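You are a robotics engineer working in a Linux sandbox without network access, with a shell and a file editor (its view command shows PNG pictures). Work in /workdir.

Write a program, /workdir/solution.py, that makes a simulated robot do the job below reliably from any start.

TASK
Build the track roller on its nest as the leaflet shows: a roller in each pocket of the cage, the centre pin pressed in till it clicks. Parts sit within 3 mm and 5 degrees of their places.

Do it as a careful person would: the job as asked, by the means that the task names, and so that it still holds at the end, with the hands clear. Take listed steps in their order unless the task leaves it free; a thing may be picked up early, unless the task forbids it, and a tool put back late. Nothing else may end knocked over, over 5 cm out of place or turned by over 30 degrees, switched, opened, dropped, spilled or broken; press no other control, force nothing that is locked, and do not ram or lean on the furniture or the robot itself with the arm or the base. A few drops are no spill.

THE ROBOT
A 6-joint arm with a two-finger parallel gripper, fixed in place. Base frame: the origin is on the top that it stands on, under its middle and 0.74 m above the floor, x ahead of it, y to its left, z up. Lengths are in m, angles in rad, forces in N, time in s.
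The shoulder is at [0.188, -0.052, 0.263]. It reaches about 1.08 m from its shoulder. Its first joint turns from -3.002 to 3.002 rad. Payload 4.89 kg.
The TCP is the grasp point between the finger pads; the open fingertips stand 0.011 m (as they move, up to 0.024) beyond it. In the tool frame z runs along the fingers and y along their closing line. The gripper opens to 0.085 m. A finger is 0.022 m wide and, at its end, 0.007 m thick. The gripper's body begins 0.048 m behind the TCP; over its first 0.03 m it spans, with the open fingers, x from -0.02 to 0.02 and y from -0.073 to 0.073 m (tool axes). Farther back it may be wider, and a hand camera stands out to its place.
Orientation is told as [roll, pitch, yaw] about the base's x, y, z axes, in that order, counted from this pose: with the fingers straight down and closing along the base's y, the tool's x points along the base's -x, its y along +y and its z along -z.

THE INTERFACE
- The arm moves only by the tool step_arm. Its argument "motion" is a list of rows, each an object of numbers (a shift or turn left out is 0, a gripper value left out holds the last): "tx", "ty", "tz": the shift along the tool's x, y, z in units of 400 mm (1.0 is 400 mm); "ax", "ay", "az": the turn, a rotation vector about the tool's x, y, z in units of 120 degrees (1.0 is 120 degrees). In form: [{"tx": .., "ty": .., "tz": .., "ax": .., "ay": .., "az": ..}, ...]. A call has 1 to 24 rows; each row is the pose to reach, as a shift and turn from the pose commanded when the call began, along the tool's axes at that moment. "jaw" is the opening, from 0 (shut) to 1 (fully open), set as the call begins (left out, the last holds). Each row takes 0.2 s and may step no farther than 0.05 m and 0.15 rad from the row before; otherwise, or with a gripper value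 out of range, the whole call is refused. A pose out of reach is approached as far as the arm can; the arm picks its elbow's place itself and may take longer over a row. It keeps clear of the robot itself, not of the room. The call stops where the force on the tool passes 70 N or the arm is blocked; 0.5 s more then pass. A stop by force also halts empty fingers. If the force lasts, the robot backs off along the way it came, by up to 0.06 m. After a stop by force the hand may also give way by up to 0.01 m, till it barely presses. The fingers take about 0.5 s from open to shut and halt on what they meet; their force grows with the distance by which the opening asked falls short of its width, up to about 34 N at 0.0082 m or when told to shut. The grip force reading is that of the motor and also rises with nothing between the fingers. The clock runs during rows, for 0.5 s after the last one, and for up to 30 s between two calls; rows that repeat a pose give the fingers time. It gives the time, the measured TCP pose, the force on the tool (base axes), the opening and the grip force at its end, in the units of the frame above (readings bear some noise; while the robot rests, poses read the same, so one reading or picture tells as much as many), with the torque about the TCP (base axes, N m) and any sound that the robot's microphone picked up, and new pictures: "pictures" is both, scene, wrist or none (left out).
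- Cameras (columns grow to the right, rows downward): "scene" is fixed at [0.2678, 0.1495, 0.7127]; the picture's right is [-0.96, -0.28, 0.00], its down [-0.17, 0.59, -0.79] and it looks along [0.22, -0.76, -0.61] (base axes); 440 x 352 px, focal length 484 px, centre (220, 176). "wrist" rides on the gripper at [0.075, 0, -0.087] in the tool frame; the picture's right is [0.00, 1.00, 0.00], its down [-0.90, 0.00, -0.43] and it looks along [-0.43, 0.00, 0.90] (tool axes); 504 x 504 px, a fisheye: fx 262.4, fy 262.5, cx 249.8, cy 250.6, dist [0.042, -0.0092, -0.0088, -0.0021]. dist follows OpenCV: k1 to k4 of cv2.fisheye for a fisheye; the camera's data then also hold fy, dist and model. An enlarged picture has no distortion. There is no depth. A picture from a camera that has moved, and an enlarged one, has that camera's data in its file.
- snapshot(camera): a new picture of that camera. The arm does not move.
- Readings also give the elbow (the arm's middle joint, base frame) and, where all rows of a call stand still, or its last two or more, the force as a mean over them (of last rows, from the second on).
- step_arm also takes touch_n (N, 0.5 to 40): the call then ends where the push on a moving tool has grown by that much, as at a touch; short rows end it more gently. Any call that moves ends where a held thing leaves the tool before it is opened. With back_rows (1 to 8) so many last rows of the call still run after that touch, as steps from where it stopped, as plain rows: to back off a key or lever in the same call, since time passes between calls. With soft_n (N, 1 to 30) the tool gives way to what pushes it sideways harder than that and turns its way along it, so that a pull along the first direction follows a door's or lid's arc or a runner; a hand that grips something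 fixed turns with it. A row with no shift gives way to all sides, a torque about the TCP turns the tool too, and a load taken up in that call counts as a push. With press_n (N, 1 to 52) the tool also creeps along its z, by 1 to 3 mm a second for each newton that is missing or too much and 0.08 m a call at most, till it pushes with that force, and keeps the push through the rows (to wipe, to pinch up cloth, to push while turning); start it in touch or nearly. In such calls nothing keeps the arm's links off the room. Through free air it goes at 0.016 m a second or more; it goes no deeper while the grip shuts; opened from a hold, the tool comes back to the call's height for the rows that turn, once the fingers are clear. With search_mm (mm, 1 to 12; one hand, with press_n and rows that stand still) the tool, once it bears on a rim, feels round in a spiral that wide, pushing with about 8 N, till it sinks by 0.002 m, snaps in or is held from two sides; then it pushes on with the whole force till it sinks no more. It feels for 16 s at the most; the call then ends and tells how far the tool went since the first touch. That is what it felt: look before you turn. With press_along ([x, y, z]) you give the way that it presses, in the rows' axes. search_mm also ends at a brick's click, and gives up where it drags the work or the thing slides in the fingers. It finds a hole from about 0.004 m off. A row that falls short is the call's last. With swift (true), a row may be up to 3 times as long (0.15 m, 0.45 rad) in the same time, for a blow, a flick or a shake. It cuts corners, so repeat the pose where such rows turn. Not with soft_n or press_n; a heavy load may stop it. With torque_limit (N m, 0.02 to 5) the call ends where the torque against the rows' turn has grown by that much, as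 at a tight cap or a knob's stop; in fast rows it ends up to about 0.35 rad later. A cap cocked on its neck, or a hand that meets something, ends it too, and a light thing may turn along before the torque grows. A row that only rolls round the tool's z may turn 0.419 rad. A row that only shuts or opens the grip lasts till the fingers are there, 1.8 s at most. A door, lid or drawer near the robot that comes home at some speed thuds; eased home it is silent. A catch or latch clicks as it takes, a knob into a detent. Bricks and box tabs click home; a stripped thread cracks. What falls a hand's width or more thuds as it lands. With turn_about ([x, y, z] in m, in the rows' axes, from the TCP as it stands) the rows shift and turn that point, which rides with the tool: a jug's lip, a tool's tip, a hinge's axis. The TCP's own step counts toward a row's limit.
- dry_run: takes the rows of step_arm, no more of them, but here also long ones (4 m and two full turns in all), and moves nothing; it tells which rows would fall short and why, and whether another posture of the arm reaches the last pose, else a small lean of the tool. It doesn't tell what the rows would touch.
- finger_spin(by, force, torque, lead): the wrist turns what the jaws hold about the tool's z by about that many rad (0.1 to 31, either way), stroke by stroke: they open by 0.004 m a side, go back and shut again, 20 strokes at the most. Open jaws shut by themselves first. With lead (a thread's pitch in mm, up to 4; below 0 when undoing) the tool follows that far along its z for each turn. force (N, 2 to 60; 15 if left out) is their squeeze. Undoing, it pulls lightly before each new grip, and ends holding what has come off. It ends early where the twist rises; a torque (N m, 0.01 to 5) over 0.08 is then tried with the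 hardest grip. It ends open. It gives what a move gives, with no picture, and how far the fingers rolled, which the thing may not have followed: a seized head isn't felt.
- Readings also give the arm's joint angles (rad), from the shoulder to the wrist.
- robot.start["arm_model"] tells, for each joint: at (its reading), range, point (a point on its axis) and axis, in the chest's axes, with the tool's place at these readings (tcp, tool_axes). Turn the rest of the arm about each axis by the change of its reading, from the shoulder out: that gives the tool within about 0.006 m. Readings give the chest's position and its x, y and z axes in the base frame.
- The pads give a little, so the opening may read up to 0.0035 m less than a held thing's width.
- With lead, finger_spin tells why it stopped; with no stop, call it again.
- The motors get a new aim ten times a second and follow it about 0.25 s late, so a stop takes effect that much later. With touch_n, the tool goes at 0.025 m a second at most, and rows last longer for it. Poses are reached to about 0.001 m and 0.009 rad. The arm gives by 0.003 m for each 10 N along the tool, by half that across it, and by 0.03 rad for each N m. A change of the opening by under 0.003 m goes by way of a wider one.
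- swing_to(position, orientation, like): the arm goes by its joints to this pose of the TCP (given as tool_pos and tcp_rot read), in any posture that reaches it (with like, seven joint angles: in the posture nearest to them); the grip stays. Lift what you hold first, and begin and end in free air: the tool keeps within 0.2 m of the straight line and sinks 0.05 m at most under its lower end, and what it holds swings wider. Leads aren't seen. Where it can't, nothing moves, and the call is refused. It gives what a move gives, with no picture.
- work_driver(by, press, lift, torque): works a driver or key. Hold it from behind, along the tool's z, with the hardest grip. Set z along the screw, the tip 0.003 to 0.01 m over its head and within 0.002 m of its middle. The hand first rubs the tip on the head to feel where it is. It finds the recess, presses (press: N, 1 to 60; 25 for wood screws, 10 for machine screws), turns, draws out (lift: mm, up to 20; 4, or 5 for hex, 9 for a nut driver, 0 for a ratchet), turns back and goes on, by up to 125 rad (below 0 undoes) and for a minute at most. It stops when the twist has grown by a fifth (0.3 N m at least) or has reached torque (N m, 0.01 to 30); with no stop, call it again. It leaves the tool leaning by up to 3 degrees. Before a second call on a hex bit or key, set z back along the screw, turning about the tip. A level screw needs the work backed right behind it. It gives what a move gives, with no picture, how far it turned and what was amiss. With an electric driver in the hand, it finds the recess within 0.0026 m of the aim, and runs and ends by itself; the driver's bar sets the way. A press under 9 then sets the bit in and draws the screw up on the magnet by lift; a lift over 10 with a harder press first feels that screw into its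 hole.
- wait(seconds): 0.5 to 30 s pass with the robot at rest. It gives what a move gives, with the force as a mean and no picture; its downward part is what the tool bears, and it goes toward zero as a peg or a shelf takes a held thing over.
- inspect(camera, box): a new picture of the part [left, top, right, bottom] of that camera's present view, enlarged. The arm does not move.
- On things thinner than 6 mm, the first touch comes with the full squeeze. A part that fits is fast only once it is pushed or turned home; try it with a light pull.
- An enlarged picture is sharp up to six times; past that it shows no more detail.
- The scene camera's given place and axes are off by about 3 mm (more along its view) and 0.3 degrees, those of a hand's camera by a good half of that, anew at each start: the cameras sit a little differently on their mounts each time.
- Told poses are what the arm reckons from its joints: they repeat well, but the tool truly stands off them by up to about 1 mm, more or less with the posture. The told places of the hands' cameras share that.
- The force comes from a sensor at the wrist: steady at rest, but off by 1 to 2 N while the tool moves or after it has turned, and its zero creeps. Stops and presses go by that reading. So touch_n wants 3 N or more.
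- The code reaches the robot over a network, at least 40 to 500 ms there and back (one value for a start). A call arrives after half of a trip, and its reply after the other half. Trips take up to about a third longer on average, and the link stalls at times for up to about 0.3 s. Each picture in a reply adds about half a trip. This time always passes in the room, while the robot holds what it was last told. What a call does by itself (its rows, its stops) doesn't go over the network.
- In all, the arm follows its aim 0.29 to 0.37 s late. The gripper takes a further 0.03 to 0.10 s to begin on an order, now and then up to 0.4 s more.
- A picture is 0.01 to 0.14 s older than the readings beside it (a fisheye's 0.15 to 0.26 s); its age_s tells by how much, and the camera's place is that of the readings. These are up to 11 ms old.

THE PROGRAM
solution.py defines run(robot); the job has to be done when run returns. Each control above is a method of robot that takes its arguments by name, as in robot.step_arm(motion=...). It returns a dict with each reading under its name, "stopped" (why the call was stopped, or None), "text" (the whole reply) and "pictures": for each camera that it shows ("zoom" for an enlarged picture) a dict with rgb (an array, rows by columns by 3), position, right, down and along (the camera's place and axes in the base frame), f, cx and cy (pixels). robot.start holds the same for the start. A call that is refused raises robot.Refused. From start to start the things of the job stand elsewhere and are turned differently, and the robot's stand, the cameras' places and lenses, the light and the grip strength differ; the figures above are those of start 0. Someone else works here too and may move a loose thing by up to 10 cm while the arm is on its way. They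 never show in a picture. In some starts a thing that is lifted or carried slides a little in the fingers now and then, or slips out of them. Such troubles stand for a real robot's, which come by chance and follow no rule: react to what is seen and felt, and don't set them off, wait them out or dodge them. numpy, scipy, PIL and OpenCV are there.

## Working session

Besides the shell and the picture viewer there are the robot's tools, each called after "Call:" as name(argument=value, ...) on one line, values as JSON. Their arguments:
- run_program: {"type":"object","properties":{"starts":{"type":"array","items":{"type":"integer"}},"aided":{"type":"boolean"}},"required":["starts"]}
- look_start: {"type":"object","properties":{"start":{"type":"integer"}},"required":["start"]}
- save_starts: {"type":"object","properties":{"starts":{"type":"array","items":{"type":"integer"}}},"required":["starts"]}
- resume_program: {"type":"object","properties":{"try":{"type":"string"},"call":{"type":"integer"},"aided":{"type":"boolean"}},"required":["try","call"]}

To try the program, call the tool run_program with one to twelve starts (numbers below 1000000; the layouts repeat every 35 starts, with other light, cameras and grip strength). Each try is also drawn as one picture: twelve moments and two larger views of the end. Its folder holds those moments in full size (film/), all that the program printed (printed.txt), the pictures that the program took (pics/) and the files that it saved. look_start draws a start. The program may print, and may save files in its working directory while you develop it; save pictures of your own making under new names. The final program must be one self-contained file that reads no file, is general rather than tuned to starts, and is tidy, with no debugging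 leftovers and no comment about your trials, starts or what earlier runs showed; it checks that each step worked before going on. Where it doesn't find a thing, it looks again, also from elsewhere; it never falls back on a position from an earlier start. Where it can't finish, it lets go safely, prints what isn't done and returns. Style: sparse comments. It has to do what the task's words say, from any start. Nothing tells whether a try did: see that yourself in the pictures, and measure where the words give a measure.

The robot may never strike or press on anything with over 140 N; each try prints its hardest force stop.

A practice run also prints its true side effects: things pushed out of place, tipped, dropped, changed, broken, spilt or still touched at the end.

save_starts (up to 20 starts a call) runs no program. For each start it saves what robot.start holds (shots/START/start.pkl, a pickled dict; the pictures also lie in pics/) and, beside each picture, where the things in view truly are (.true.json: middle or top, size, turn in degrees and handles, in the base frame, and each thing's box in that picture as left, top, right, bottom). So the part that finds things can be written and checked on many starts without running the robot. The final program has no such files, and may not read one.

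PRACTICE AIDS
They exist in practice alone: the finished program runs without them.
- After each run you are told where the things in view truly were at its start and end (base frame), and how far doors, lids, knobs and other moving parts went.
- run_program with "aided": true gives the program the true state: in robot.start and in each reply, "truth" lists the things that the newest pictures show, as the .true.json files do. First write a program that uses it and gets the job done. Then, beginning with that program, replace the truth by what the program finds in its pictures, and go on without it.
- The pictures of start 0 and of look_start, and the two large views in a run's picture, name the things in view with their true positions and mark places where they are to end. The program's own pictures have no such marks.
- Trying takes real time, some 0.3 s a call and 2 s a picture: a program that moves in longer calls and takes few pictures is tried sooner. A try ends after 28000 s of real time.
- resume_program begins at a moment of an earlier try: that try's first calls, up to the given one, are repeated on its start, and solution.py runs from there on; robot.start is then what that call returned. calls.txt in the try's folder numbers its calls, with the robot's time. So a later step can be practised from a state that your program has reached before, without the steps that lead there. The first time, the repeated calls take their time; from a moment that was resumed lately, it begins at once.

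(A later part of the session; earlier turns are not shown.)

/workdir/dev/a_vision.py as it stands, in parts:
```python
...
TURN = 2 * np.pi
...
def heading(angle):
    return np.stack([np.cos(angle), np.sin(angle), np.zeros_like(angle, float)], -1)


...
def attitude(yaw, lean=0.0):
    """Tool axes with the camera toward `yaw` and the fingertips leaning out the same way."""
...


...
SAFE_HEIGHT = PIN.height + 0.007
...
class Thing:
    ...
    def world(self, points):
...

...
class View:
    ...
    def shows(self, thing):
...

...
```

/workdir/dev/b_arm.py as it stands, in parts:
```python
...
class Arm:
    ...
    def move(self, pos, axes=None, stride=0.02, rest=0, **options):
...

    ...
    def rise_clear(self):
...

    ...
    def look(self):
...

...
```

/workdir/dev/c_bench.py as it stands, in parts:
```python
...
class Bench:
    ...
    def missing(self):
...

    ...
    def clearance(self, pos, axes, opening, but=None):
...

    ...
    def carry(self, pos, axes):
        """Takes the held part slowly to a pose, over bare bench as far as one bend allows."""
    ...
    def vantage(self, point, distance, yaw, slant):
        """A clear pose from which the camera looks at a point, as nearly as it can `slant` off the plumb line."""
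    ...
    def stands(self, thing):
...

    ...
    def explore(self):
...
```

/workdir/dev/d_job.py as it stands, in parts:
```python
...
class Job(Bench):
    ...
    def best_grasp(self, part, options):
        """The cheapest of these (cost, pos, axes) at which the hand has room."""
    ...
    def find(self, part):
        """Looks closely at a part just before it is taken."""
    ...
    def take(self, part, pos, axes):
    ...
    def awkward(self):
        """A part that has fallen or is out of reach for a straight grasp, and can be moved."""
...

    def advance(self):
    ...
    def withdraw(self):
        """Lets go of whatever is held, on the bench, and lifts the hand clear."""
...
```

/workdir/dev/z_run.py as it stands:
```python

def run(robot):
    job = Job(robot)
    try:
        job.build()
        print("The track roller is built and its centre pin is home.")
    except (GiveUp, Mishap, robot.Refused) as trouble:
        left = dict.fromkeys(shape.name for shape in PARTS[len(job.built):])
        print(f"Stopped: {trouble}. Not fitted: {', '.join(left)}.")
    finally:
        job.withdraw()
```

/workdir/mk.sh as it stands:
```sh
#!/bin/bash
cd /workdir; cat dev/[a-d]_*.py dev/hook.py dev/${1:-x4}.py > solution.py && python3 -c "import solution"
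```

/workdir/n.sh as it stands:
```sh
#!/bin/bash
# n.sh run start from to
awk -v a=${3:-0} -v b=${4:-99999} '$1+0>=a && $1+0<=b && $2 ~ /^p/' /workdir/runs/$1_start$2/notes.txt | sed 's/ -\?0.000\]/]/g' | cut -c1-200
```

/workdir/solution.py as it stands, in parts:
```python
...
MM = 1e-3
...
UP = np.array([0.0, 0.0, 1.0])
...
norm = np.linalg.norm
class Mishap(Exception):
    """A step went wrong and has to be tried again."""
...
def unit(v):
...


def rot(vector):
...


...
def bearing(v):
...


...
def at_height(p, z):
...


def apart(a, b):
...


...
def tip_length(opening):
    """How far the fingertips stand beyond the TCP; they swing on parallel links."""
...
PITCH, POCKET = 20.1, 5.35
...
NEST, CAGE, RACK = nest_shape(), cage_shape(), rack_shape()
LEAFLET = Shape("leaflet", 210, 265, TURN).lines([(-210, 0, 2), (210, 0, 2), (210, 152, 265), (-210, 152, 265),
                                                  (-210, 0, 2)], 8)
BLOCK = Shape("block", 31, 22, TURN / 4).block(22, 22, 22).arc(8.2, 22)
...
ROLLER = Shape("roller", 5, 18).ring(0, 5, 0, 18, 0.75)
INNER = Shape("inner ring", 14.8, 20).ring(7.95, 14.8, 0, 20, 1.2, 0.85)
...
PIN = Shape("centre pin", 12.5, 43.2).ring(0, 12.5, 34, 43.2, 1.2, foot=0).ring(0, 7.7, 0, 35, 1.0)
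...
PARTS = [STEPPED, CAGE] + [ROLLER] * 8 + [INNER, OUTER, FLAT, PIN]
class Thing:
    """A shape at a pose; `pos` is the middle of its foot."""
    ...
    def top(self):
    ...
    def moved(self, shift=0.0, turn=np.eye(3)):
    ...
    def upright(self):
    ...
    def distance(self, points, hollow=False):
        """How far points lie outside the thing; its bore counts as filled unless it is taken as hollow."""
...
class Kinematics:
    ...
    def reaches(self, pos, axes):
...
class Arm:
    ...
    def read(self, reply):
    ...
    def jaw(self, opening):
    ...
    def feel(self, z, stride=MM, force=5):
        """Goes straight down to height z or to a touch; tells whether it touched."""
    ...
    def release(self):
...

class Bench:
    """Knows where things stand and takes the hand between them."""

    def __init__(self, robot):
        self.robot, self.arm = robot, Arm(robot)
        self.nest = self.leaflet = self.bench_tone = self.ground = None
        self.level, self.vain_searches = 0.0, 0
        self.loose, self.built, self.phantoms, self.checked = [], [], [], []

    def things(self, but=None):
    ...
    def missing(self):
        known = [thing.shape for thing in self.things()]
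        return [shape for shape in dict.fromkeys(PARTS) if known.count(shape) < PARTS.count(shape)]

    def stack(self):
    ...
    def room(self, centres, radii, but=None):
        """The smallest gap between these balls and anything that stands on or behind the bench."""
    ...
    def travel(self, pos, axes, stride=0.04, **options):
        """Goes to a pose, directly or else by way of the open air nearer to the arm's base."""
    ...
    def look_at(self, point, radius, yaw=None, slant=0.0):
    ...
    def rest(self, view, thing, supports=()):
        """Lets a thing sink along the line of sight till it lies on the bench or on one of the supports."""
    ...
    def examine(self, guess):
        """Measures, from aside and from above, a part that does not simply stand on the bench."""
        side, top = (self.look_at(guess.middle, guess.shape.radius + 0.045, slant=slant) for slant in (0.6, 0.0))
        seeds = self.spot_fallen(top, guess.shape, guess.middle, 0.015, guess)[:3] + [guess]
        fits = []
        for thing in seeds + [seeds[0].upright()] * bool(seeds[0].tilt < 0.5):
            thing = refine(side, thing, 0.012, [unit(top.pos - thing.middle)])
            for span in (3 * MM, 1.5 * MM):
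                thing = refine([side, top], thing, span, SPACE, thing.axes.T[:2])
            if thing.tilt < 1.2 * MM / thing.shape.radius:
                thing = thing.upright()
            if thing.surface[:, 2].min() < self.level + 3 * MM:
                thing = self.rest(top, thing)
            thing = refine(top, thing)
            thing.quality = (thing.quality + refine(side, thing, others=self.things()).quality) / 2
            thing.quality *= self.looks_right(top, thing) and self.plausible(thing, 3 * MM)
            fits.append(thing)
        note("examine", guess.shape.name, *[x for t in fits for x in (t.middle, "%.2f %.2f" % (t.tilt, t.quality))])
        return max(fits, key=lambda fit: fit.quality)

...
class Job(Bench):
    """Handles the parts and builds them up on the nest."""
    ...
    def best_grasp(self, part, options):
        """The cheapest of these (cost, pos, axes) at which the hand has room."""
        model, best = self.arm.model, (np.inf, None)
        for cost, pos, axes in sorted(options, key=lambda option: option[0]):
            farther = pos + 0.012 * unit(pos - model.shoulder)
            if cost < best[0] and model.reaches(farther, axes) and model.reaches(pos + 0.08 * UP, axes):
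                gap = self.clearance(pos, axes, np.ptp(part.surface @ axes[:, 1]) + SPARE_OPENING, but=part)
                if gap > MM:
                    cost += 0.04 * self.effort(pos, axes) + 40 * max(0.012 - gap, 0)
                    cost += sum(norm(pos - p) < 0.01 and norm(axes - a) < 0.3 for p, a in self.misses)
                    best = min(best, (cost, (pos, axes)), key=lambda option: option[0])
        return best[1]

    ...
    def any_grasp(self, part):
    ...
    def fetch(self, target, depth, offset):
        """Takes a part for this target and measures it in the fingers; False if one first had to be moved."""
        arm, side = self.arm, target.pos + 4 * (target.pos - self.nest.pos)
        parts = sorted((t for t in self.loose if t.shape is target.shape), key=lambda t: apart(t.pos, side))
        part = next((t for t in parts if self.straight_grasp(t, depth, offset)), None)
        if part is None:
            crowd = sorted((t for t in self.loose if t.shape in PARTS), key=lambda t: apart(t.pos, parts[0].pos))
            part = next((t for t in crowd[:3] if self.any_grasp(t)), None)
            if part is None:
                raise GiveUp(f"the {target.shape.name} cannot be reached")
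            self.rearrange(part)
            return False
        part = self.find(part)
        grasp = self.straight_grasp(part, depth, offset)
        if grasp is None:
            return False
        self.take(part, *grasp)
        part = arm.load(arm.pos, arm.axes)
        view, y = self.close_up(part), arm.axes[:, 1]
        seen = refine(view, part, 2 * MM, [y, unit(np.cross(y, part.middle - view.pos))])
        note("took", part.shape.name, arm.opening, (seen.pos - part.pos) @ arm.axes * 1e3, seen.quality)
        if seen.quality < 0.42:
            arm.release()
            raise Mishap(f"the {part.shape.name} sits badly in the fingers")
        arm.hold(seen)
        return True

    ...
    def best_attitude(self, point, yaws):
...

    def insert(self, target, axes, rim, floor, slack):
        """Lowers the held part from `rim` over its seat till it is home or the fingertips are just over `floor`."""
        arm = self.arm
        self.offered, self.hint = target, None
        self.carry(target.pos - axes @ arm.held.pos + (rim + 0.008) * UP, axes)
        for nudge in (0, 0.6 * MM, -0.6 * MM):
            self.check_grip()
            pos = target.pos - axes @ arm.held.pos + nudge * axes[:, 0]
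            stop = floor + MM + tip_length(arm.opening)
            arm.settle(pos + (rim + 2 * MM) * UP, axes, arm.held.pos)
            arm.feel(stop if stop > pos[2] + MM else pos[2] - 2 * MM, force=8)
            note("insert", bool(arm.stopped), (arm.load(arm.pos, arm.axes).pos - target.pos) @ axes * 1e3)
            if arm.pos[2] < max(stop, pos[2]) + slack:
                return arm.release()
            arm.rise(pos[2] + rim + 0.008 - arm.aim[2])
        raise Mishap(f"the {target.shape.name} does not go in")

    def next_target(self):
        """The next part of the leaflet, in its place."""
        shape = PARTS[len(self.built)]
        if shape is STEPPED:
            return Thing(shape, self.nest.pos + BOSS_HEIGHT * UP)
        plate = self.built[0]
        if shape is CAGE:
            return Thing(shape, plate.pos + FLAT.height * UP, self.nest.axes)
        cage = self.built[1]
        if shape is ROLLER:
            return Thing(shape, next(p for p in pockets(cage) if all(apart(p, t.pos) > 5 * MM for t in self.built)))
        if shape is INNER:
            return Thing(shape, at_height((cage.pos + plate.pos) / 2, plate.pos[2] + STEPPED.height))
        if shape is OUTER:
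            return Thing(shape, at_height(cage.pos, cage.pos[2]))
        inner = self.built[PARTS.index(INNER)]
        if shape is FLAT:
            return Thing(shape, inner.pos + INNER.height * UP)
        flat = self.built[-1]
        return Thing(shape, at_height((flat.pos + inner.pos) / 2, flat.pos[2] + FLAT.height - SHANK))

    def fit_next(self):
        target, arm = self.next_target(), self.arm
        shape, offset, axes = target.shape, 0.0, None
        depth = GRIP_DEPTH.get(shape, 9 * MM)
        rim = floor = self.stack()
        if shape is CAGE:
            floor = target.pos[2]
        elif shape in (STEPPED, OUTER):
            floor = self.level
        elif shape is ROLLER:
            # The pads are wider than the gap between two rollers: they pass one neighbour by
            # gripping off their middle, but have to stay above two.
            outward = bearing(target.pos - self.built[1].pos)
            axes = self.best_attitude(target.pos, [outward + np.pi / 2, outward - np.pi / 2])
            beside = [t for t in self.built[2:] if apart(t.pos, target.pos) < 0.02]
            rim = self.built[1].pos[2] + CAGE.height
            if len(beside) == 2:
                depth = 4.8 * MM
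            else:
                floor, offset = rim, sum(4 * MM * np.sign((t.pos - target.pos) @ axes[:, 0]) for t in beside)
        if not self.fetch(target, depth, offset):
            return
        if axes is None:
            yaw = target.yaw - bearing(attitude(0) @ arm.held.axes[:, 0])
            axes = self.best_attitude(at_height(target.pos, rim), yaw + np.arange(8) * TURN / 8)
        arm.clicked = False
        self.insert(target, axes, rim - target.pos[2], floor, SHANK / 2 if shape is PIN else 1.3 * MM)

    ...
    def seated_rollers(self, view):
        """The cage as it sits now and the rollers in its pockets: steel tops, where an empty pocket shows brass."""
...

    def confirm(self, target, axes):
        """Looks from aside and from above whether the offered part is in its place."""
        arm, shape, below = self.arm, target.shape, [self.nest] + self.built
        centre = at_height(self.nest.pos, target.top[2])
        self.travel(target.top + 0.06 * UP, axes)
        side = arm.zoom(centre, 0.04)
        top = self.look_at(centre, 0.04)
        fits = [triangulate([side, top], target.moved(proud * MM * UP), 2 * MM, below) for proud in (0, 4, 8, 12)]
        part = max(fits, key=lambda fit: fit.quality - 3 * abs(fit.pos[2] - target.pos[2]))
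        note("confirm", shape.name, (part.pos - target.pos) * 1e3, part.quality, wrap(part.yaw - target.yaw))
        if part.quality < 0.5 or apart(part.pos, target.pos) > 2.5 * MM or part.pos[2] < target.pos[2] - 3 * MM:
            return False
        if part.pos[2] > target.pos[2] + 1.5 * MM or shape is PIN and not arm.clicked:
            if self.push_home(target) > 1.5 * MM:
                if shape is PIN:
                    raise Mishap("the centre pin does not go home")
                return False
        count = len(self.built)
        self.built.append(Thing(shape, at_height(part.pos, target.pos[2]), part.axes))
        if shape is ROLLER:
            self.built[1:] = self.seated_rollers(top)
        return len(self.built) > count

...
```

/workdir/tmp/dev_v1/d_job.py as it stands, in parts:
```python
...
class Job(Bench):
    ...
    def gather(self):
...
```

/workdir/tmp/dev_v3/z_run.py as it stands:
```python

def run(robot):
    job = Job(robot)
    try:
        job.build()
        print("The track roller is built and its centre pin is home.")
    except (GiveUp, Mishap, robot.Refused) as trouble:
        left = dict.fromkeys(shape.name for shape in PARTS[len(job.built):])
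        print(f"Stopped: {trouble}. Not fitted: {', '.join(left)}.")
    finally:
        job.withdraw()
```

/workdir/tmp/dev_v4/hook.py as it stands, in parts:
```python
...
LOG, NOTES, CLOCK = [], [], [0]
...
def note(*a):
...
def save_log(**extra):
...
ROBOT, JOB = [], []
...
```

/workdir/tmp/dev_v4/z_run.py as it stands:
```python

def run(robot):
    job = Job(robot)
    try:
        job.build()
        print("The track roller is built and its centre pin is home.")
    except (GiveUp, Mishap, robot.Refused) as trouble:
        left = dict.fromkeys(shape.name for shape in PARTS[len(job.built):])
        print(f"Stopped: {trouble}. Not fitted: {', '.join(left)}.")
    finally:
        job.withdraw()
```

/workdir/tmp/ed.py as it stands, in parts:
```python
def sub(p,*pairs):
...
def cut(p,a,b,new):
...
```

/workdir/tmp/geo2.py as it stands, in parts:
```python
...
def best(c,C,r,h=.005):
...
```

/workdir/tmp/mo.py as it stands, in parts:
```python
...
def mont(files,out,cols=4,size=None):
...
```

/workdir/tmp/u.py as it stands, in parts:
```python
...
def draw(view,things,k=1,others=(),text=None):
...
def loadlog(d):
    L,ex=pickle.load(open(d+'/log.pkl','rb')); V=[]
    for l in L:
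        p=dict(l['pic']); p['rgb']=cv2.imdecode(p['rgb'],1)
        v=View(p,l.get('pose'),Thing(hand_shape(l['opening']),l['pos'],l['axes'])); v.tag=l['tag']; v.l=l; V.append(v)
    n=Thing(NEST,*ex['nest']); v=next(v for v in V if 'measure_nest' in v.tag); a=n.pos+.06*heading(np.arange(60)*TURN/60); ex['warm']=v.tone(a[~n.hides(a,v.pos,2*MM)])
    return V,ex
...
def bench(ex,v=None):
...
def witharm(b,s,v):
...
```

View /workdir/tmp/a.png

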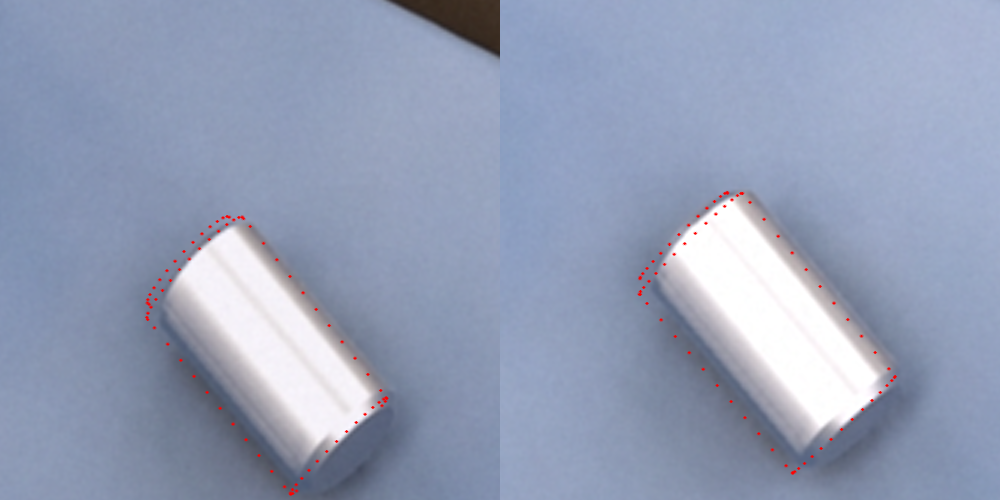

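```bash
cd /workdir && cat > tmp/e.py <<'EOF'
exec(open('tmp/ed.py').read())
cut(D,"            farther = pos + 0.012","                gap = self.clearance",'''            if cost < best[0] and model.reaches(pos, axes) and model.reaches(pos + 0.08 * UP, axes):
''')
sub(D,'''                    cost += sum(norm(pos - p)''','''                    cost += 2 * (not model.reaches(pos + 0.012 * unit(pos - model.shoulder), axes))
                    cost += sum(norm(pos - p)''',
'''            crowd = sorted((t for t in self.loose if t.shape in PARTS), key=lambda t: apart(t.pos, parts[0].pos))
            part = next((t for t in crowd[:3] if self.any_grasp(t)), None)
''','''            crowd = [t for t in self.loose if t.shape in PARTS and t.distance(parts[0].surface).min() < 0.04]
            part = next((t for t in sorted(crowd, key=lambda t: apart(t.pos, parts[0].pos)) if self.any_grasp(t)), None)
''',
'''        shape = PARTS[len(self.built)]
''','''        shape = self.unfitted()[0]
''',
'''    def next_target(self):''','''    def unfitted(self):
        return lacking(self.built)

    def next_target(self):''',
'''            outward = bearing(target.pos - self.built[1].pos)
            axes = self.best_attitude(target.pos, [outward + np.pi / 2, outward - np.pi / 2])
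            beside = [t for t in self.built[2:] if apart(t.pos, target.pos) < 0.02]
            rim = self.built[1].pos[2] + CAGE.height
            if len(beside) == 2:
                depth = 4.8 * MM
            else:
                floor, offset = rim, sum(4 * MM * np.sign((t.pos - target.pos) @ axes[:, 0]) for t in beside)
''','''            axes, posts = self.radial_attitude(target), self.built[1].top[2]
            beside = [t for t in self.built[2:] if apart(t.pos, target.pos) < 0.02]
            if self.built[-1].shape is INNER:
                depth = 4 * MM
            elif len(beside) == 2:
                depth, rim = 4.8 * MM, posts
            else:
                floor = rim = posts
                offset = sum(4 * MM * np.sign((t.pos - target.pos) @ axes[:, 0]) for t in beside)
''',
'''    def insert(self,''','''    def radial_attitude(self, roller):
        return self.best_attitude(roller.pos, bearing(roller.pos - self.built[1].pos) + np.array([1, -1]) * np.pi / 2)

    def insert(self,''',
'''        raise Mishap(f"the {target.shape.name} does not go in")''','''        self.shaken = True
        raise Mishap(f"the {target.shape.name} does not go in")''',
'''    def confirm(self''','''    def gather(self, roller):
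        """Stands up a roller that leans out of its pocket, by closing on it and the one opposite."""
        arm, width = self.arm, 2 * (PITCH * MM + ROLLER.radius)
        pos = self.built[1].top + (tip_length(width) + 3 * MM) * UP
        self.travel(pos + 0.025 * UP, self.radial_attitude(roller), jaw=1.0)
        if not arm.feel(pos[2], 3 * MM):
            for opening in width + np.array([16, 12, 8, 4, 0]) * MM:
                arm.jaw(opening)
        arm.release()

    def count_rollers(self, view):
        """Brings the cage and its rollers up to date, after standing up those that have tipped."""
        seated = self.seated_rollers(view)
        tipped = [t for t in self.built[2:-1] if all(apart(t.pos, other.pos) > 3 * MM for other in seated)]
        for roller in tipped:
            self.gather(roller)
        if tipped:
            seated = self.seated_rollers(self.look_at(at_height(self.nest.pos, self.stack()), 0.04))
        self.built[1:] = seated + [t for t in self.built if t.shape is INNER]

    def confirm(self''',
'''        if shape is ROLLER:
            self.built[1:] = self.seated_rollers(top)
        return len(self.built) > count
''','''        if shape in (ROLLER, INNER):
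            self.count_rollers(top)
        return any(t.shape is shape and apart(t.pos, target.pos) < 5 * MM for t in self.built)
''',"        count = len(self.built)\n","")
sub(D,'''    def unfitted(self):
        return lacking(self.built)

''','',"self.unfitted()[0]","lacking(self.built)[0]")
sub(C,'''        known = [thing.shape for thing in self.things()]
        return [shape for shape in dict.fromkeys(PARTS) if known.count(shape) < PARTS.count(shape)]
''','''        return lacking(self.things())
''','''class Bench:''','''def lacking(things):
    """The kinds of part, in the leaflet's order, of which these things hold too few."""
    shapes = [thing.shape for thing in things]
    return [shape for shape in dict.fromkeys(PARTS) if shapes.count(shape) < PARTS.count(shape)]


class Bench:''',
'''            if thing.tilt < 1.2 * MM / thing.shape.radius:
                thing = thing.upright()
''','''            lying = 1.43 if thing.shape is PIN else np.pi / 2
            if thing.tilt < 1.2 * MM / thing.shape.radius:
                thing = thing.upright()
            elif abs(thing.tilt - lying) < 0.35 and self.room(thing.surface, np.zeros(len(thing.surface))) > 2 * MM:
                thing = thing.moved(turn=rot(unit(np.cross(UP, thing.axes[:, 2])) * (lying - thing.tilt)))
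                thing = self.rest(top, thing)
''')
sub('dev/z_run.py','''        left = dict.fromkeys(shape.name for shape in PARTS[len(job.built):])
        print(f"Stopped: {trouble}. Not fitted: {', '.join(left)}.")''','''        print(f"Stopped: {trouble}. Not fitted: {', '.join(shape.name for shape in lacking(job.built))}.")''')
EOF
python3 tmp/e.py
cat > tmp/res.py <<'EOF'
exec(open('tmp/u.py').read())
import base64,os
r,s,k,x=sys.argv[1:5]; k=int(k); d=f'runs/{r}_start{s}'; V,ex=loadlog(d); v=V[k]; b=witharm(bench(ex,v),int(s)%35,v)
g=witharm(bench(ex,V[14]),int(s)%35,v).ground.points
calls=[l.split() for l in open(d+'/calls.txt') if 'inspect' in l]
print(calls[k-(len(V)-1)],v.tag)
f=lambda l:[(t.shape.name,t.pos.tolist(),t.axes.tolist()) for t in l]
st=dict(nest=f([b.nest,b.leaflet]),built=f(b.built),loose=f(b.loose),cam=(b.arm.camera.tolist(),b.arm.camera_axes.tolist()),tone=float(b.bench_tone),ground=np.round(g,4).tolist())
open('dev/xr.py','w').write(f'''ST={st!r}
ALL={{s.name:s for s in PARTS+[RACK,BLOCK,NEST,LEAFLET]}}
_init2=Job.__init__
def _restored(b,robot):
    _init2(b,robot); f=lambda l:[Thing(ALL[n],p,np.array(a),.7) for n,p,a in l]
    (b.nest,b.leaflet),b.built,b.loose=f(ST['nest']),f(ST['built']),f(ST['loose']); b.level=b.nest.pos[2]
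    b.arm.camera,b.arm.camera_axes=map(np.array,ST['cam']); b.bench_tone=ST['tone']; b.ground=Delaunay(ST['ground'])
Job.__init__=_restored
'''+open(f'dev/{x}.py').read())
os.system('./mk.sh xr')
EOF
sed -i "s/v=next(v for v in V if 'measure_nest' in v.tag)/v=next((v for v in V if 'measure_nest' in v.tag),V[0])/" tmp/u.py
python3 tmp/res.py 020 14 112 x4; sed -i 's/^Job.__init__=_restored/def _r2(b,robot): _restored(b,robot); b.offered=b.next_target()\nJob.__init__=_r2/' solution.py; cat dev/x6.py
```

```text
['385', '685.8', 's', 'inspect'] look_at/confirm/advance
def run(robot):
    b = Job(robot); t0 = time.time(); ROBOT.append(robot); arm = b.arm
    rng = np.random.default_rng(int(abs(robot.start['tool_pos'][0]) * 1e4))
    out = []
    try:
        b.nest = b.find_nest(); b.find_leaflet(); b.measure_nest(); b.survey()
        for shape in [ROLLER, PIN, ROLLER, [INNER, CAGE, OUTER, FLAT, STEPPED][rng.integers(5)]]:
            dropped, steps = False, 0
            while steps < 10:
                steps += 1
                try:
                    if arm.held or b.missing() or b.awkward(): b.advance()
                    elif dropped: break
                    elif b.fetch(Thing(shape, b.nest.pos + 0.02 * heading(rng.uniform(0, 6))), GRIP_DEPTH.get(shape, 9 * MM), 0):
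                        spots, gaps = b.spots(0.02); spots = spots[(gaps > 0.015) & (apart(spots, arm.pos) < 0.15) & (apart(spots, arm.model.shoulder) < 0.8)]
                        spot = spots[rng.integers(len(spots))]
                        axes = attitude(bearing(arm.aim_axes[:, 0]), rng.uniform(0.1, 0.35))
                        b.carry(spot - axes @ arm.held.pos + (SAFE_HEIGHT + 0.01) * UP, axes)
                        arm.held = None; dropped = True; note('DROP', shape.name, arm.pos)
                        arm.move(arm.aim + 0.05 * unit(at_height(b.nest.pos - arm.aim, 0)), jaw=float((arm.opening + 0.004) / FULL_OPENING))
                        b.hint = arm.pos; arm.rise_clear()
                except Mishap as m:
                    note('MISHAP', m)
                    if 'slipped' in str(m): b.hint = arm.pos; arm.rise_clear()
            out.append((shape.name, steps))
    except Exception as e:
        note(traceback.format_exc()); print('FAIL', repr(e))
    try: b.withdraw(); b.arm.look()
    except Exception as e: print(repr(e))
    print(out, round(time.time() - t0), round(time.process_time()), [n.split(' ', 3)[0] + ' ' + n.split(' ', 3)[3] for n in NOTES if 'MISHAP' in n][:8])
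    save_log(nest=(b.nest.pos, b.nest.axes), leaflet=(b.leaflet.pos, b.leaflet.axes))
```

Call:
resume_program(try="020_start14", call=385, aided=true)

```text
start 14: the program ran to its end; ended at 816 s after 83 calls; force stops 0; side effects: none; picture: runs/021_start14/film.png
truly, at the start (base frame, m): stepped side plate middle [0.87, -0.624, 0.005], turned -89.0 degrees; roller cage middle [0.678, -0.648, 0.005], turned 150.0 degrees; inner ring middle [0.659, -0.236, 0.01], turned -37.0 degrees; outer ring middle [0.553, -0.486, 0.011], turned 111.0 degrees; flat side plate middle [0.591, -0.34, 0.004], turned 35.0 degrees; bearing roller middle [0.498, -0.162, 0.009], turned -150.0 degrees; bearing roller middle [0.418, -0.37, 0.009], turned -146.0 degrees; bearing roller middle [0.726, -0.543, 0.009], turned -59.0 degrees; bearing roller middle [0.39, -0.344, 0.009], turned -65.0 degrees; bearing roller middle [0.56, -0.139, 0.009], turned -106.0 degrees; bearing roller middle [0.47, -0.434, 0.009], turned -20.0 degrees; bearing roller middle [0.761, -0.396, 0.009], turned 69.0 degrees; bearing roller middle [0.674, -0.56, 0.009], turned -15.0 degrees; centre pin middle [0.74, -0.436, 0.022], turned -7.0 degrees
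truly, at the end (base frame, m): stepped side plate middle [0.666, -0.395, 0.029], turned -45.0 degrees; outer ring middle [0.666, -0.395, 0.043], turned -180.0 degrees; flat side plate middle [0.666, -0.395, 0.059], turned 35.0 degrees; centre pin middle [0.666, -0.395, 0.051], turned 38.0 degrees; leaflet middle [0.875, -0.229, 0.133], turned -38.0 degrees
done True
171 4 []
```

```bash
cd /workdir && ./n.sh 021 14 | grep -v "settle\|grip" | cut -c1-130 | head -20
```

```text
689 p1 confirm inner ring [-0.324 -0.144 0.478] 0.8725 0.0000
689 p1 rollers [0.870 0.865 0.882 0.848 0.838 0.872 0.445 0.821] 0.8365 [-0.184 -0.065] -0.0080
705 p2 rollers [0.877 0.810 0.796 0.840 0.821 0.866 0.844 0.843] 0.8599 [0.021 0.238] -0.0098
715 p4 took outer ring 0.0597 [0.155 0.011 0.112] 0.8219
735 p5 insert False [0.072 0.235 0.011]
742 p7 confirm outer ring [-0.160 0.426 0.089] 0.8337 0.0000
751 p9 took flat side plate 0.0567 [-0.142 0.019 -0.101] 0.8301
766 p10 insert False [-0.265 -0.130 -0.001]
772 p12 confirm flat side plate [-0.114 0.091 -0.011] 0.7649 0.0000
782 p14 took centre pin 0.0248 [-0.045 -0.040 -0.027] 0.6598
796 p15 insert True [0.294 0.276 -10.727]
803 p17 confirm centre pin [-0.222 0.198 10.703] 0.6120 0.0000
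812 p17 SOUND heard: snap
812 p17 press 22 0.0005 True
```

```bash
cd /workdir && cat > dev/x8.py <<'EOF'
def topple(b, shape, rng):
    arm = b.arm; L = 0.72
    parts = [t for t in b.loose if t.shape is shape]; part = b.find(max(parts, key=lambda t: apart(t.pos, arm.model.shoulder)))
    pt = np.array([-0.005, 0, tip_length(2 * shape.radius)])
    b.take(part, *b.best_grasp(part, [(0, part.pos + (shape.height - 0.01) * UP - a @ pt, a) for a in (attitude(y, L) for y in np.arange(24) * TURN / 24)]))
    line = np.arange(-0.4, 0.4, 0.02); spots = np.stack(np.meshgrid(line[abs(line) < 0.33], line[(line > -0.17) & (line < 0.14)], [0.0]), -1).reshape(-1, 3)
    spots = b.nest.world(spots); gaps = np.min([t.distance(spots + 5 * MM * UP) for t in b.things() + [b.leaflet]], 0); d = apart(spots, arm.model.shoulder)
    for spot in rng.permutation(spots[(gaps > 0.04) & (d > 0.92) & (d < 1.03)]):
        axes = attitude(bearing(spot - arm.model.shoulder), L); pos = spot - axes @ arm.held.pos
        if b.clearance(pos, axes, 0.04) > 0.025: break
    b.carry(pos + SAFE_HEIGHT * UP, axes); arm.feel(pos[2] - MM, 3 * MM); arm.release(); b.hint = spot
    way = heading(bearing(spot - arm.model.shoulder) + rng.choice([-1, 1]) * rng.uniform(0.6, 2.4))
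    p = spot + (shape.height - 0.006) * UP - axes @ [-0.011, 0, tip_length(0)]
    arm.move(at_height(p - (shape.radius + 0.02) * way, arm.aim[2]), jaw=0.0); arm.move(at_height(arm.aim, p[2]), stride=0.01); arm.move(p + 0.008 * way, stride=0.012); arm.rise_clear()
    note('TOPPLE', shape.name, spot, apart(spot, arm.model.shoulder))
def run(robot):
    b = Job(robot); t0 = time.time(); ROBOT.append(robot); arm = b.arm
    rng = np.random.default_rng(int(abs(robot.start['tool_pos'][0]) * 1e4) + 1)
    out = []
    try:
        b.explore()
        for shape in [ROLLER, PIN, ROLLER, PIN, ROLLER]:
            dropped, steps = False, 0
            while steps < 10:
                steps += 1
                try:
                    if arm.held or b.missing() or b.awkward(): b.advance()
                    elif dropped or not all(b.stands(t) for t in b.loose): break
                    else: topple(b, shape, rng); dropped = True; steps = 0
                except Mishap as m:
                    note('MISHAP', m)
                    if 'slipped' in str(m): b.hint = arm.pos; arm.rise_clear()
            out.append((shape.name[:3], steps, all(b.stands(t) for t in b.loose)))
    except Exception as e:
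        note(traceback.format_exc()); print('FAIL', repr(e))
    try: b.withdraw(); b.travel(*b.vantage(b.nest.top, 0.1, None, 0)); b.arm.look()
    except Exception as e: print(repr(e))
    print(out, round(time.time() - t0), round(time.process_time()), [n.split(' ', 3)[0] + ' ' + n.split(' ', 3)[3] for n in NOTES if 'MISHAP' in n][:8])
    save_log(nest=(b.nest.pos, b.nest.axes), leaflet=(b.leaflet.pos, b.leaflet.axes))
EOF
./mk.sh x8
```

```text
(no output)
```

Call:
run_program(starts=[0,4,7,16], aided=true)

```text
start 0: the program ran to its end; ended at 156 s after 64 calls; force stops 0; side effects: none; picture: runs/022_start0/film.png
truly, at the start (base frame, m): stepped side plate middle [0.403, -0.756, 0.005], turned -64.0 degrees; roller cage middle [0.335, -0.403, 0.005], turned 64.0 degrees; inner ring middle [0.646, -0.594, 0.01], turned 57.0 degrees; outer ring middle [0.468, -0.56, 0.011], turned 67.0 degrees; flat side plate middle [0.242, -0.465, 0.004], turned -33.0 degrees; bearing roller middle [0.404, -0.581, 0.009], turned -65.0 degrees; bearing roller middle [0.556, -0.687, 0.009], turned 177.0 degrees; bearing roller middle [0.552, -0.597, 0.009], turned -97.0 degrees; bearing roller middle [0.375, -0.694, 0.009], turned 166.0 degrees; bearing roller middle [0.307, -0.569, 0.009], turned -20.0 degrees; centre pin middle [0.332, -0.664, 0.022], turned 113.0 degrees; leaflet middle [0.208, -0.801, 0.133], turned 136.0 degrees
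truly, at the end (base frame, m): stepped side plate middle [0.403, -0.756, 0.005], turned -64.0 degrees; roller cage middle [0.335, -0.403, 0.005], turned 64.0 degrees; inner ring middle [0.646, -0.594, 0.01], turned 57.0 degrees; outer ring middle [0.468, -0.56, 0.011], turned 67.0 degrees; flat side plate middle [0.242, -0.465, 0.004], turned -33.0 degrees; bearing roller middle [0.404, -0.581, 0.009], turned -65.0 degrees; bearing roller middle [0.556, -0.687, 0.009], turned 177.0 degrees; bearing roller middle [0.466, -0.772, 0.009], turned 152.0 degrees; bearing roller middle [0.552, -0.597, 0.009], turned -97.0 degrees; bearing roller middle [0.375, -0.694, 0.009], turned 166.0 degrees; bearing roller middle [0.508, -0.751, 0.009], turned -30.0 degrees; centre pin middle [0.332, -0.664, 0.022], turned 113.0 degrees; leaflet middle [0.208, -0.801, 0.133], turned 136.0 degrees
[('rol', 5, False), ('cen', 1, False), ('rol', 1, False), ('cen', 1, False), ('rol', 1, False)] 140 19 ['72 the roller is not where it was']

start 4: the program ran to its end; ended at 1067 s after 448 calls; force stops 0; side effects: none; picture: runs/022_start4/film.png
truly, at the start (base frame, m): stepped side plate middle [0.404, -0.348, 0.005], turned 10.0 degrees; roller cage middle [0.455, -0.479, 0.005], turned 138.0 degrees; inner ring middle [0.567, -0.257, 0.01], turned -133.0 degrees; outer ring middle [0.71, -0.342, 0.011], turned 119.0 degrees; flat side plate middle [0.511, -0.542, 0.004], turned 149.0 degrees; bearing roller middle [0.757, -0.444, 0.009], turned -47.0 degrees; bearing roller middle [0.689, -0.579, 0.009], turned -32.0 degrees; bearing roller middle [0.868, -0.66, 0.009], turned 174.0 degrees; bearing roller middle [0.936, -0.557, 0.009], turned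 -38.0 degrees; bearing roller middle [0.547, -0.601, 0.009], turned 153.0 degrees; bearing roller middle [0.632, -0.702, 0.009], turned -127.0 degrees; bearing roller middle [0.843, -0.526, 0.009], turned -146.0 degrees; centre pin middle [0.768, -0.493, 0.022], turned 12.0 degrees
truly, at the end (base frame, m): stepped side plate middle [0.404, -0.348, 0.005], turned 10.0 degrees; roller cage middle [0.455, -0.479, 0.005], turned 138.0 degrees; inner ring middle [0.567, -0.257, 0.01], turned -133.0 degrees; outer ring middle [0.71, -0.342, 0.011], turned 119.0 degrees; flat side plate middle [0.511, -0.542, 0.004], turned 149.0 degrees; bearing roller middle [0.757, -0.444, 0.009], turned -47.0 degrees; bearing roller middle [0.586, -0.63, 0.009], turned -125.0 degrees; bearing roller middle [0.703, -0.471, 0.009], turned 174.0 degrees; bearing roller middle [0.672, -0.609, 0.009], turned -135.0 degrees; bearing roller middle [0.547, -0.601, 0.009], turned 153.0 degrees; bearing roller middle [0.608, -0.673, 0.009], turned -127.0 degrees; bearing roller middle [0.787, -0.386, 0.009], turned -146.0 degrees; bearing roller middle [0.601, -0.335, 0.009], turned -132.0 degrees; centre pin middle [0.82, -0.439, 0.022], turned -95.0 degrees; leaflet middle [0.428, -0.767, 0.133], turned 141.0 degrees; belt pulley middle [0.886, -0.839, 0.007], turned 135.0 degrees
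[('rol', 4, True), ('cen', 10, True), ('rol', 6, True), ('cen', 4, True), ('rol', 8, True)] 1224 186 ['281 the centre pin slipped out', '318 the centre pin slipped out', '357 the centre pin slipped out', '537 the roller is not where it was', '645 the fingers missed the centre pin', '722 the centre pin slipped out', '980 the roller is not where it was', '985 the roller is not where it was']

start 7: the program ran to its end; ended at 681 s after 280 calls; force stops 0; side effects: none; picture: runs/022_start7/film.png
truly, at the start (base frame, m): stepped side plate middle [1.061, 0.074, 0.005], turned 172.0 degrees; roller cage middle [0.816, 0.082, 0.005], turned -167.0 degrees; inner ring middle [0.808, 0.206, 0.01], turned 124.0 degrees; outer ring middle [0.713, 0.238, 0.011], turned -83.0 degrees; flat side plate middle [0.713, -0.009, 0.004], turned -81.0 degrees; bearing roller middle [0.549, 0.141, 0.009], turned 176.0 degrees; bearing roller middle [0.723, 0.06, 0.009], turned 78.0 degrees; bearing roller middle [0.608, -0.001, 0.009], turned 95.0 degrees; bearing roller middle [0.41, 0.003, 0.009], turned -50.0 degrees; bearing roller middle [0.767, -0.012, 0.009], turned -175.0 degrees; bearing roller middle [0.823, 0.138, 0.009], turned -139.0 degrees; bearing roller middle [0.449, 0.169, 0.009], turned 105.0 degrees; bearing roller middle [0.59, 0.166, 0.009], turned -106.0 degrees; centre pin middle [0.65, 0.199, 0.022], turned -81.0 degrees; spacer sleeve middle [0.269, 0.102, 0.006], turned 0.0 degrees
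truly, at the end (base frame, m): stepped side plate middle [0.926, 0.067, 0.005], turned 172.0 degrees; roller cage middle [0.816, 0.082, 0.005], turned -167.0 degrees; inner ring middle [0.808, 0.206, 0.01], turned 124.0 degrees; outer ring middle [0.713, 0.238, 0.011], turned -83.0 degrees; flat side plate middle [0.713, -0.009, 0.004], turned -81.0 degrees; bearing roller middle [0.549, 0.141, 0.009], turned 176.0 degrees; bearing roller middle [0.723, 0.06, 0.009], turned 78.0 degrees; bearing roller middle [0.608, -0.001, 0.009], turned 95.0 degrees; bearing roller middle [0.41, 0.003, 0.009], turned -50.0 degrees; bearing roller middle [0.767, -0.012, 0.009], turned -175.0 degrees; bearing roller middle [1.03, -0.01, 0.005], turned -54.0 degrees; bearing roller middle [0.449, 0.169, 0.009], turned 105.0 degrees; bearing roller middle [0.59, 0.166, 0.009], turned -106.0 degrees; centre pin middle [0.895, 0.217, 0.022], turned 13.0 degrees; leaflet middle [0.774, 0.385, 0.133], turned 1.0 degrees; belt pulley middle [0.28, 0.167, 0.007], turned 0.0 degrees
[('rol', 10, True), ('cen', 4, True), ('rol', 6, True), ('cen', 3, True), ('rol', 10, True)] 777 87 ['146 the roller is not where it was', '152 the roller is not where it was', '188 the roller is not where it was', '228 the roller slipped out', '438 the roller is not where it was', '648 the roller is not where it was', '654 the roller is not where it was', '661 the roller is not where it was']

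start 16: the program ran to its end; ended at 714 s after 300 calls; force stops 0; side effects: none; picture: runs/022_start16/film.png
truly, at the start (base frame, m): stepped side plate middle [0.576, -0.435, 0.005], turned -46.0 degrees; roller cage middle [0.326, -0.289, 0.005], turned 5.0 degrees; inner ring middle [0.696, -0.526, 0.01], turned 65.0 degrees; outer ring middle [0.353, -0.391, 0.011], turned 141.0 degrees; flat side plate middle [0.646, -0.356, 0.004], turned -63.0 degrees; bearing roller middle [0.74, -0.725, 0.009], turned 126.0 degrees; bearing roller middle [0.785, -0.501, 0.009], turned 0.0 degrees; bearing roller middle [0.499, -0.65, 0.009], turned 72.0 degrees; bearing roller middle [0.611, -0.686, 0.009], turned 33.0 degrees; bearing roller middle [0.673, -0.427, 0.009], turned 47.0 degrees; bearing roller middle [0.736, -0.554, 0.009], turned -140.0 degrees; bearing roller middle [0.476, -0.616, 0.009], turned -22.0 degrees; bearing roller middle [0.48, -0.431, 0.009], turned -125.0 degrees; centre pin middle [0.74, -0.8, 0.022], turned 66.0 degrees; leaflet middle [0.348, -0.728, 0.133], turned 141.0 degrees
truly, at the end (base frame, m): stepped side plate middle [0.576, -0.435, 0.005], turned -46.0 degrees; roller cage middle [0.326, -0.289, 0.005], turned 5.0 degrees; inner ring middle [0.696, -0.526, 0.01], turned 65.0 degrees; outer ring middle [0.353, -0.391, 0.011], turned 141.0 degrees; flat side plate middle [0.646, -0.356, 0.004], turned -63.0 degrees; bearing roller middle [0.635, -0.644, 0.009], turned 126.0 degrees; bearing roller middle [0.773, -0.507, 0.009], turned -119.0 degrees; bearing roller middle [0.499, -0.65, 0.009], turned 72.0 degrees; bearing roller middle [0.799, -0.577, 0.005], turned 103.0 degrees;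 bearing roller middle [0.673, -0.427, 0.009], turned 47.0 degrees; bearing roller middle [0.731, -0.444, 0.009], turned 144.0 degrees; bearing roller middle [0.476, -0.616, 0.009], turned -22.0 degrees; bearing roller middle [0.48, -0.431, 0.009], turned -125.0 degrees; centre pin middle [0.55, -0.687, 0.022], turned 66.0 degrees; leaflet middle [0.348, -0.728, 0.133], turned 141.0 degrees
[('rol', 10, True), ('cen', 10, True), ('rol', 10, True), ('cen', 10, True), ('rol', 10, True)] 932 196 ['154 the roller is not where it was', '159 the roller is not where it was', '164 the roller is not where it was', '188 the roller is not where it was', '194 the roller is not where it was', '199 the roller is not where it was', '204 the roller is not where it was', '209 the roller is not where it was']
```

```bash
cd /workdir && ./n.sh 022 0 66 130 | cut -c1-150; echo; ./n.sh 022 16 140 200 | cut -c1-150; echo;  ./n.sh 022 7 125 240 | cut -c1-120; echo; ./n.sh 022 4 240 400 | grep -v "fallen\|examine" | cut -c1-140
```

```text
68 p12 rol 0.83 ste 0.80 rac 0.94 out 0.74 fla 0.82 inn 0.73 cen 0.82 blo 0.89 rol 0.84 rol 0.83 rol 0.82 rol 0.82 rol 0.82 rol 0.81 rol 0.80 rol 0.78
72 p13 MISHAP the roller is not where it was
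84 p14 fallen roller 0.1300 [0.682 -0.890 0.005] 1.5677 0.7298 [0.682 -0.890 0.005] 1.5318 0.7012
97 p16 fallen roller 0.0150 [0.682 -0.890 0.005] 1.5752 0.7356 [0.682 -0.890 0.005] 1.5739 0.7333
97 p16 examine roller [0.682 -0.890 0.005] 1.57 0.72 [0.682 -0.890 0.005] 1.57 0.73 [0.682 -0.890 0.005] 1.57 0.72 [0.682 -0.890 0.005] 1.57 0.73
102 p17 rearrange roller [0.447 -0.847 0.009] 0.0000 0.9237 0.0800
119 p17 put down True 0.0770 True [0.155 0.418 0.200]
126 p18 rearrange roller [0.523 -0.873 0.009] 0.0000 0.9071 0.3200

148 p15 TOPPLE roller [0.812 -0.574] 0.9463
154 p17 MISHAP the roller is not where it was
159 p19 MISHAP the roller is not where it was
164 p21 MISHAP the roller is not where it was
188 p29 MISHAP the roller is not where it was
194 p31 MISHAP the roller is not where it was
199 p33 MISHAP the roller is not where it was

140 p14 TOPPLE roller [1.021 0.083] 0.9644
146 p16 MISHAP the roller is not where it was
152 p18 MISHAP the roller is not where it was
188 p27 MISHAP the roller is not where it was
190 p28 fallen roller 0.1300 [1.014 0.076 0.009] 0.0969 0.6040 [1.014 0.072 0.005] 1.6285 0.6526
204 p30 fallen roller 0.0150 [1.012 0.073 0.005] 1.5550 0.6810 [1.012 0.073 0.005] 1.5881 0.6623
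204 p30 examine roller [1.012 0.073 0.005] 1.57 0.71 [1.012 0.073 0.005] 1.57 0.70 [1.012 0.073 0.005] 1.57 0.70 [1.015 
212 p32 fallen roller 0.0150 [1.012 0.073 0.005] 1.5224 0.6925 [1.012 0.073 0.005] 1.5995 0.7326
212 p32 examine roller [1.012 0.073 0.005] 1.57 0.75 [1.012 0.073 0.005] 1.57 0.75 [1.012 0.073 0.005] 1.57 0.73 [1.012 
212 p32 rearrange roller [1.012 0.073 0.005] 1.5708 0.7481 1.0400
228 p32 STOP stopped in row 24: the held thing left the tool; the commanded pose is now the measured one [0.915 0.173 0.
228 p32 SOUND heard: thud
228 p32 MISHAP the roller slipped out
233 p33 fallen roller 0.1300 [0.944 0.169 0.009] 0.7769 0.5858 [0.945 0.169 0.006] 1.6834 0.6259

264 p24 put down True -0.5328 True [-0.509 0.389 1.085]
281 p25 STOP stopped in row 15: the held thing left the tool; the commanded pose is now the measured one [0.746 -0.503 0.109] 0.0000
281 p25 MISHAP the centre pin slipped out
307 p30 rearrange centre pin [0.750 -0.524 0.011] 1.4300 0.6104 -0.7200
318 p30 STOP stopped in row 8: the held thing left the tool; the commanded pose is now the measured one [0.730 -0.533 0.176] 0.0000
318 p30 MISHAP the centre pin slipped out
343 p35 rearrange centre pin [0.724 -0.528 0.011] 1.4300 0.6039 -0.6400
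357 p35 STOP stopped in row 22: the held thing left the tool; the commanded pose is now the measured one [0.728 -0.504 0.177] 0.0000
357 p35 MISHAP the centre pin slipped out
395 p42 rearrange roller [0.693 -0.595 0.005] 1.5723 0.6338 0.0000
```

```bash
cd /workdir && cat > tmp/t.py <<'EOF'
exec(open('tmp/u.py').read())
ims=[]
for s,ks in ((16,(16,17,18,19)),(7,(15,16,17,18))):
    V,ex=loadlog(f'runs/022_start{s}')
    for k in ks:
        b=bench(ex,V[k+1]); v=V[k]; ims.append(draw(v,[t for t in b.loose if t.shape is ROLLER and v.shows(t)],2,text=f'{s}:{k} '+v.tag[-12:]))
mont(ims,'tmp/a.png',4,450)
EOF
python3 tmp/t.py
```

```text
(no output)
```

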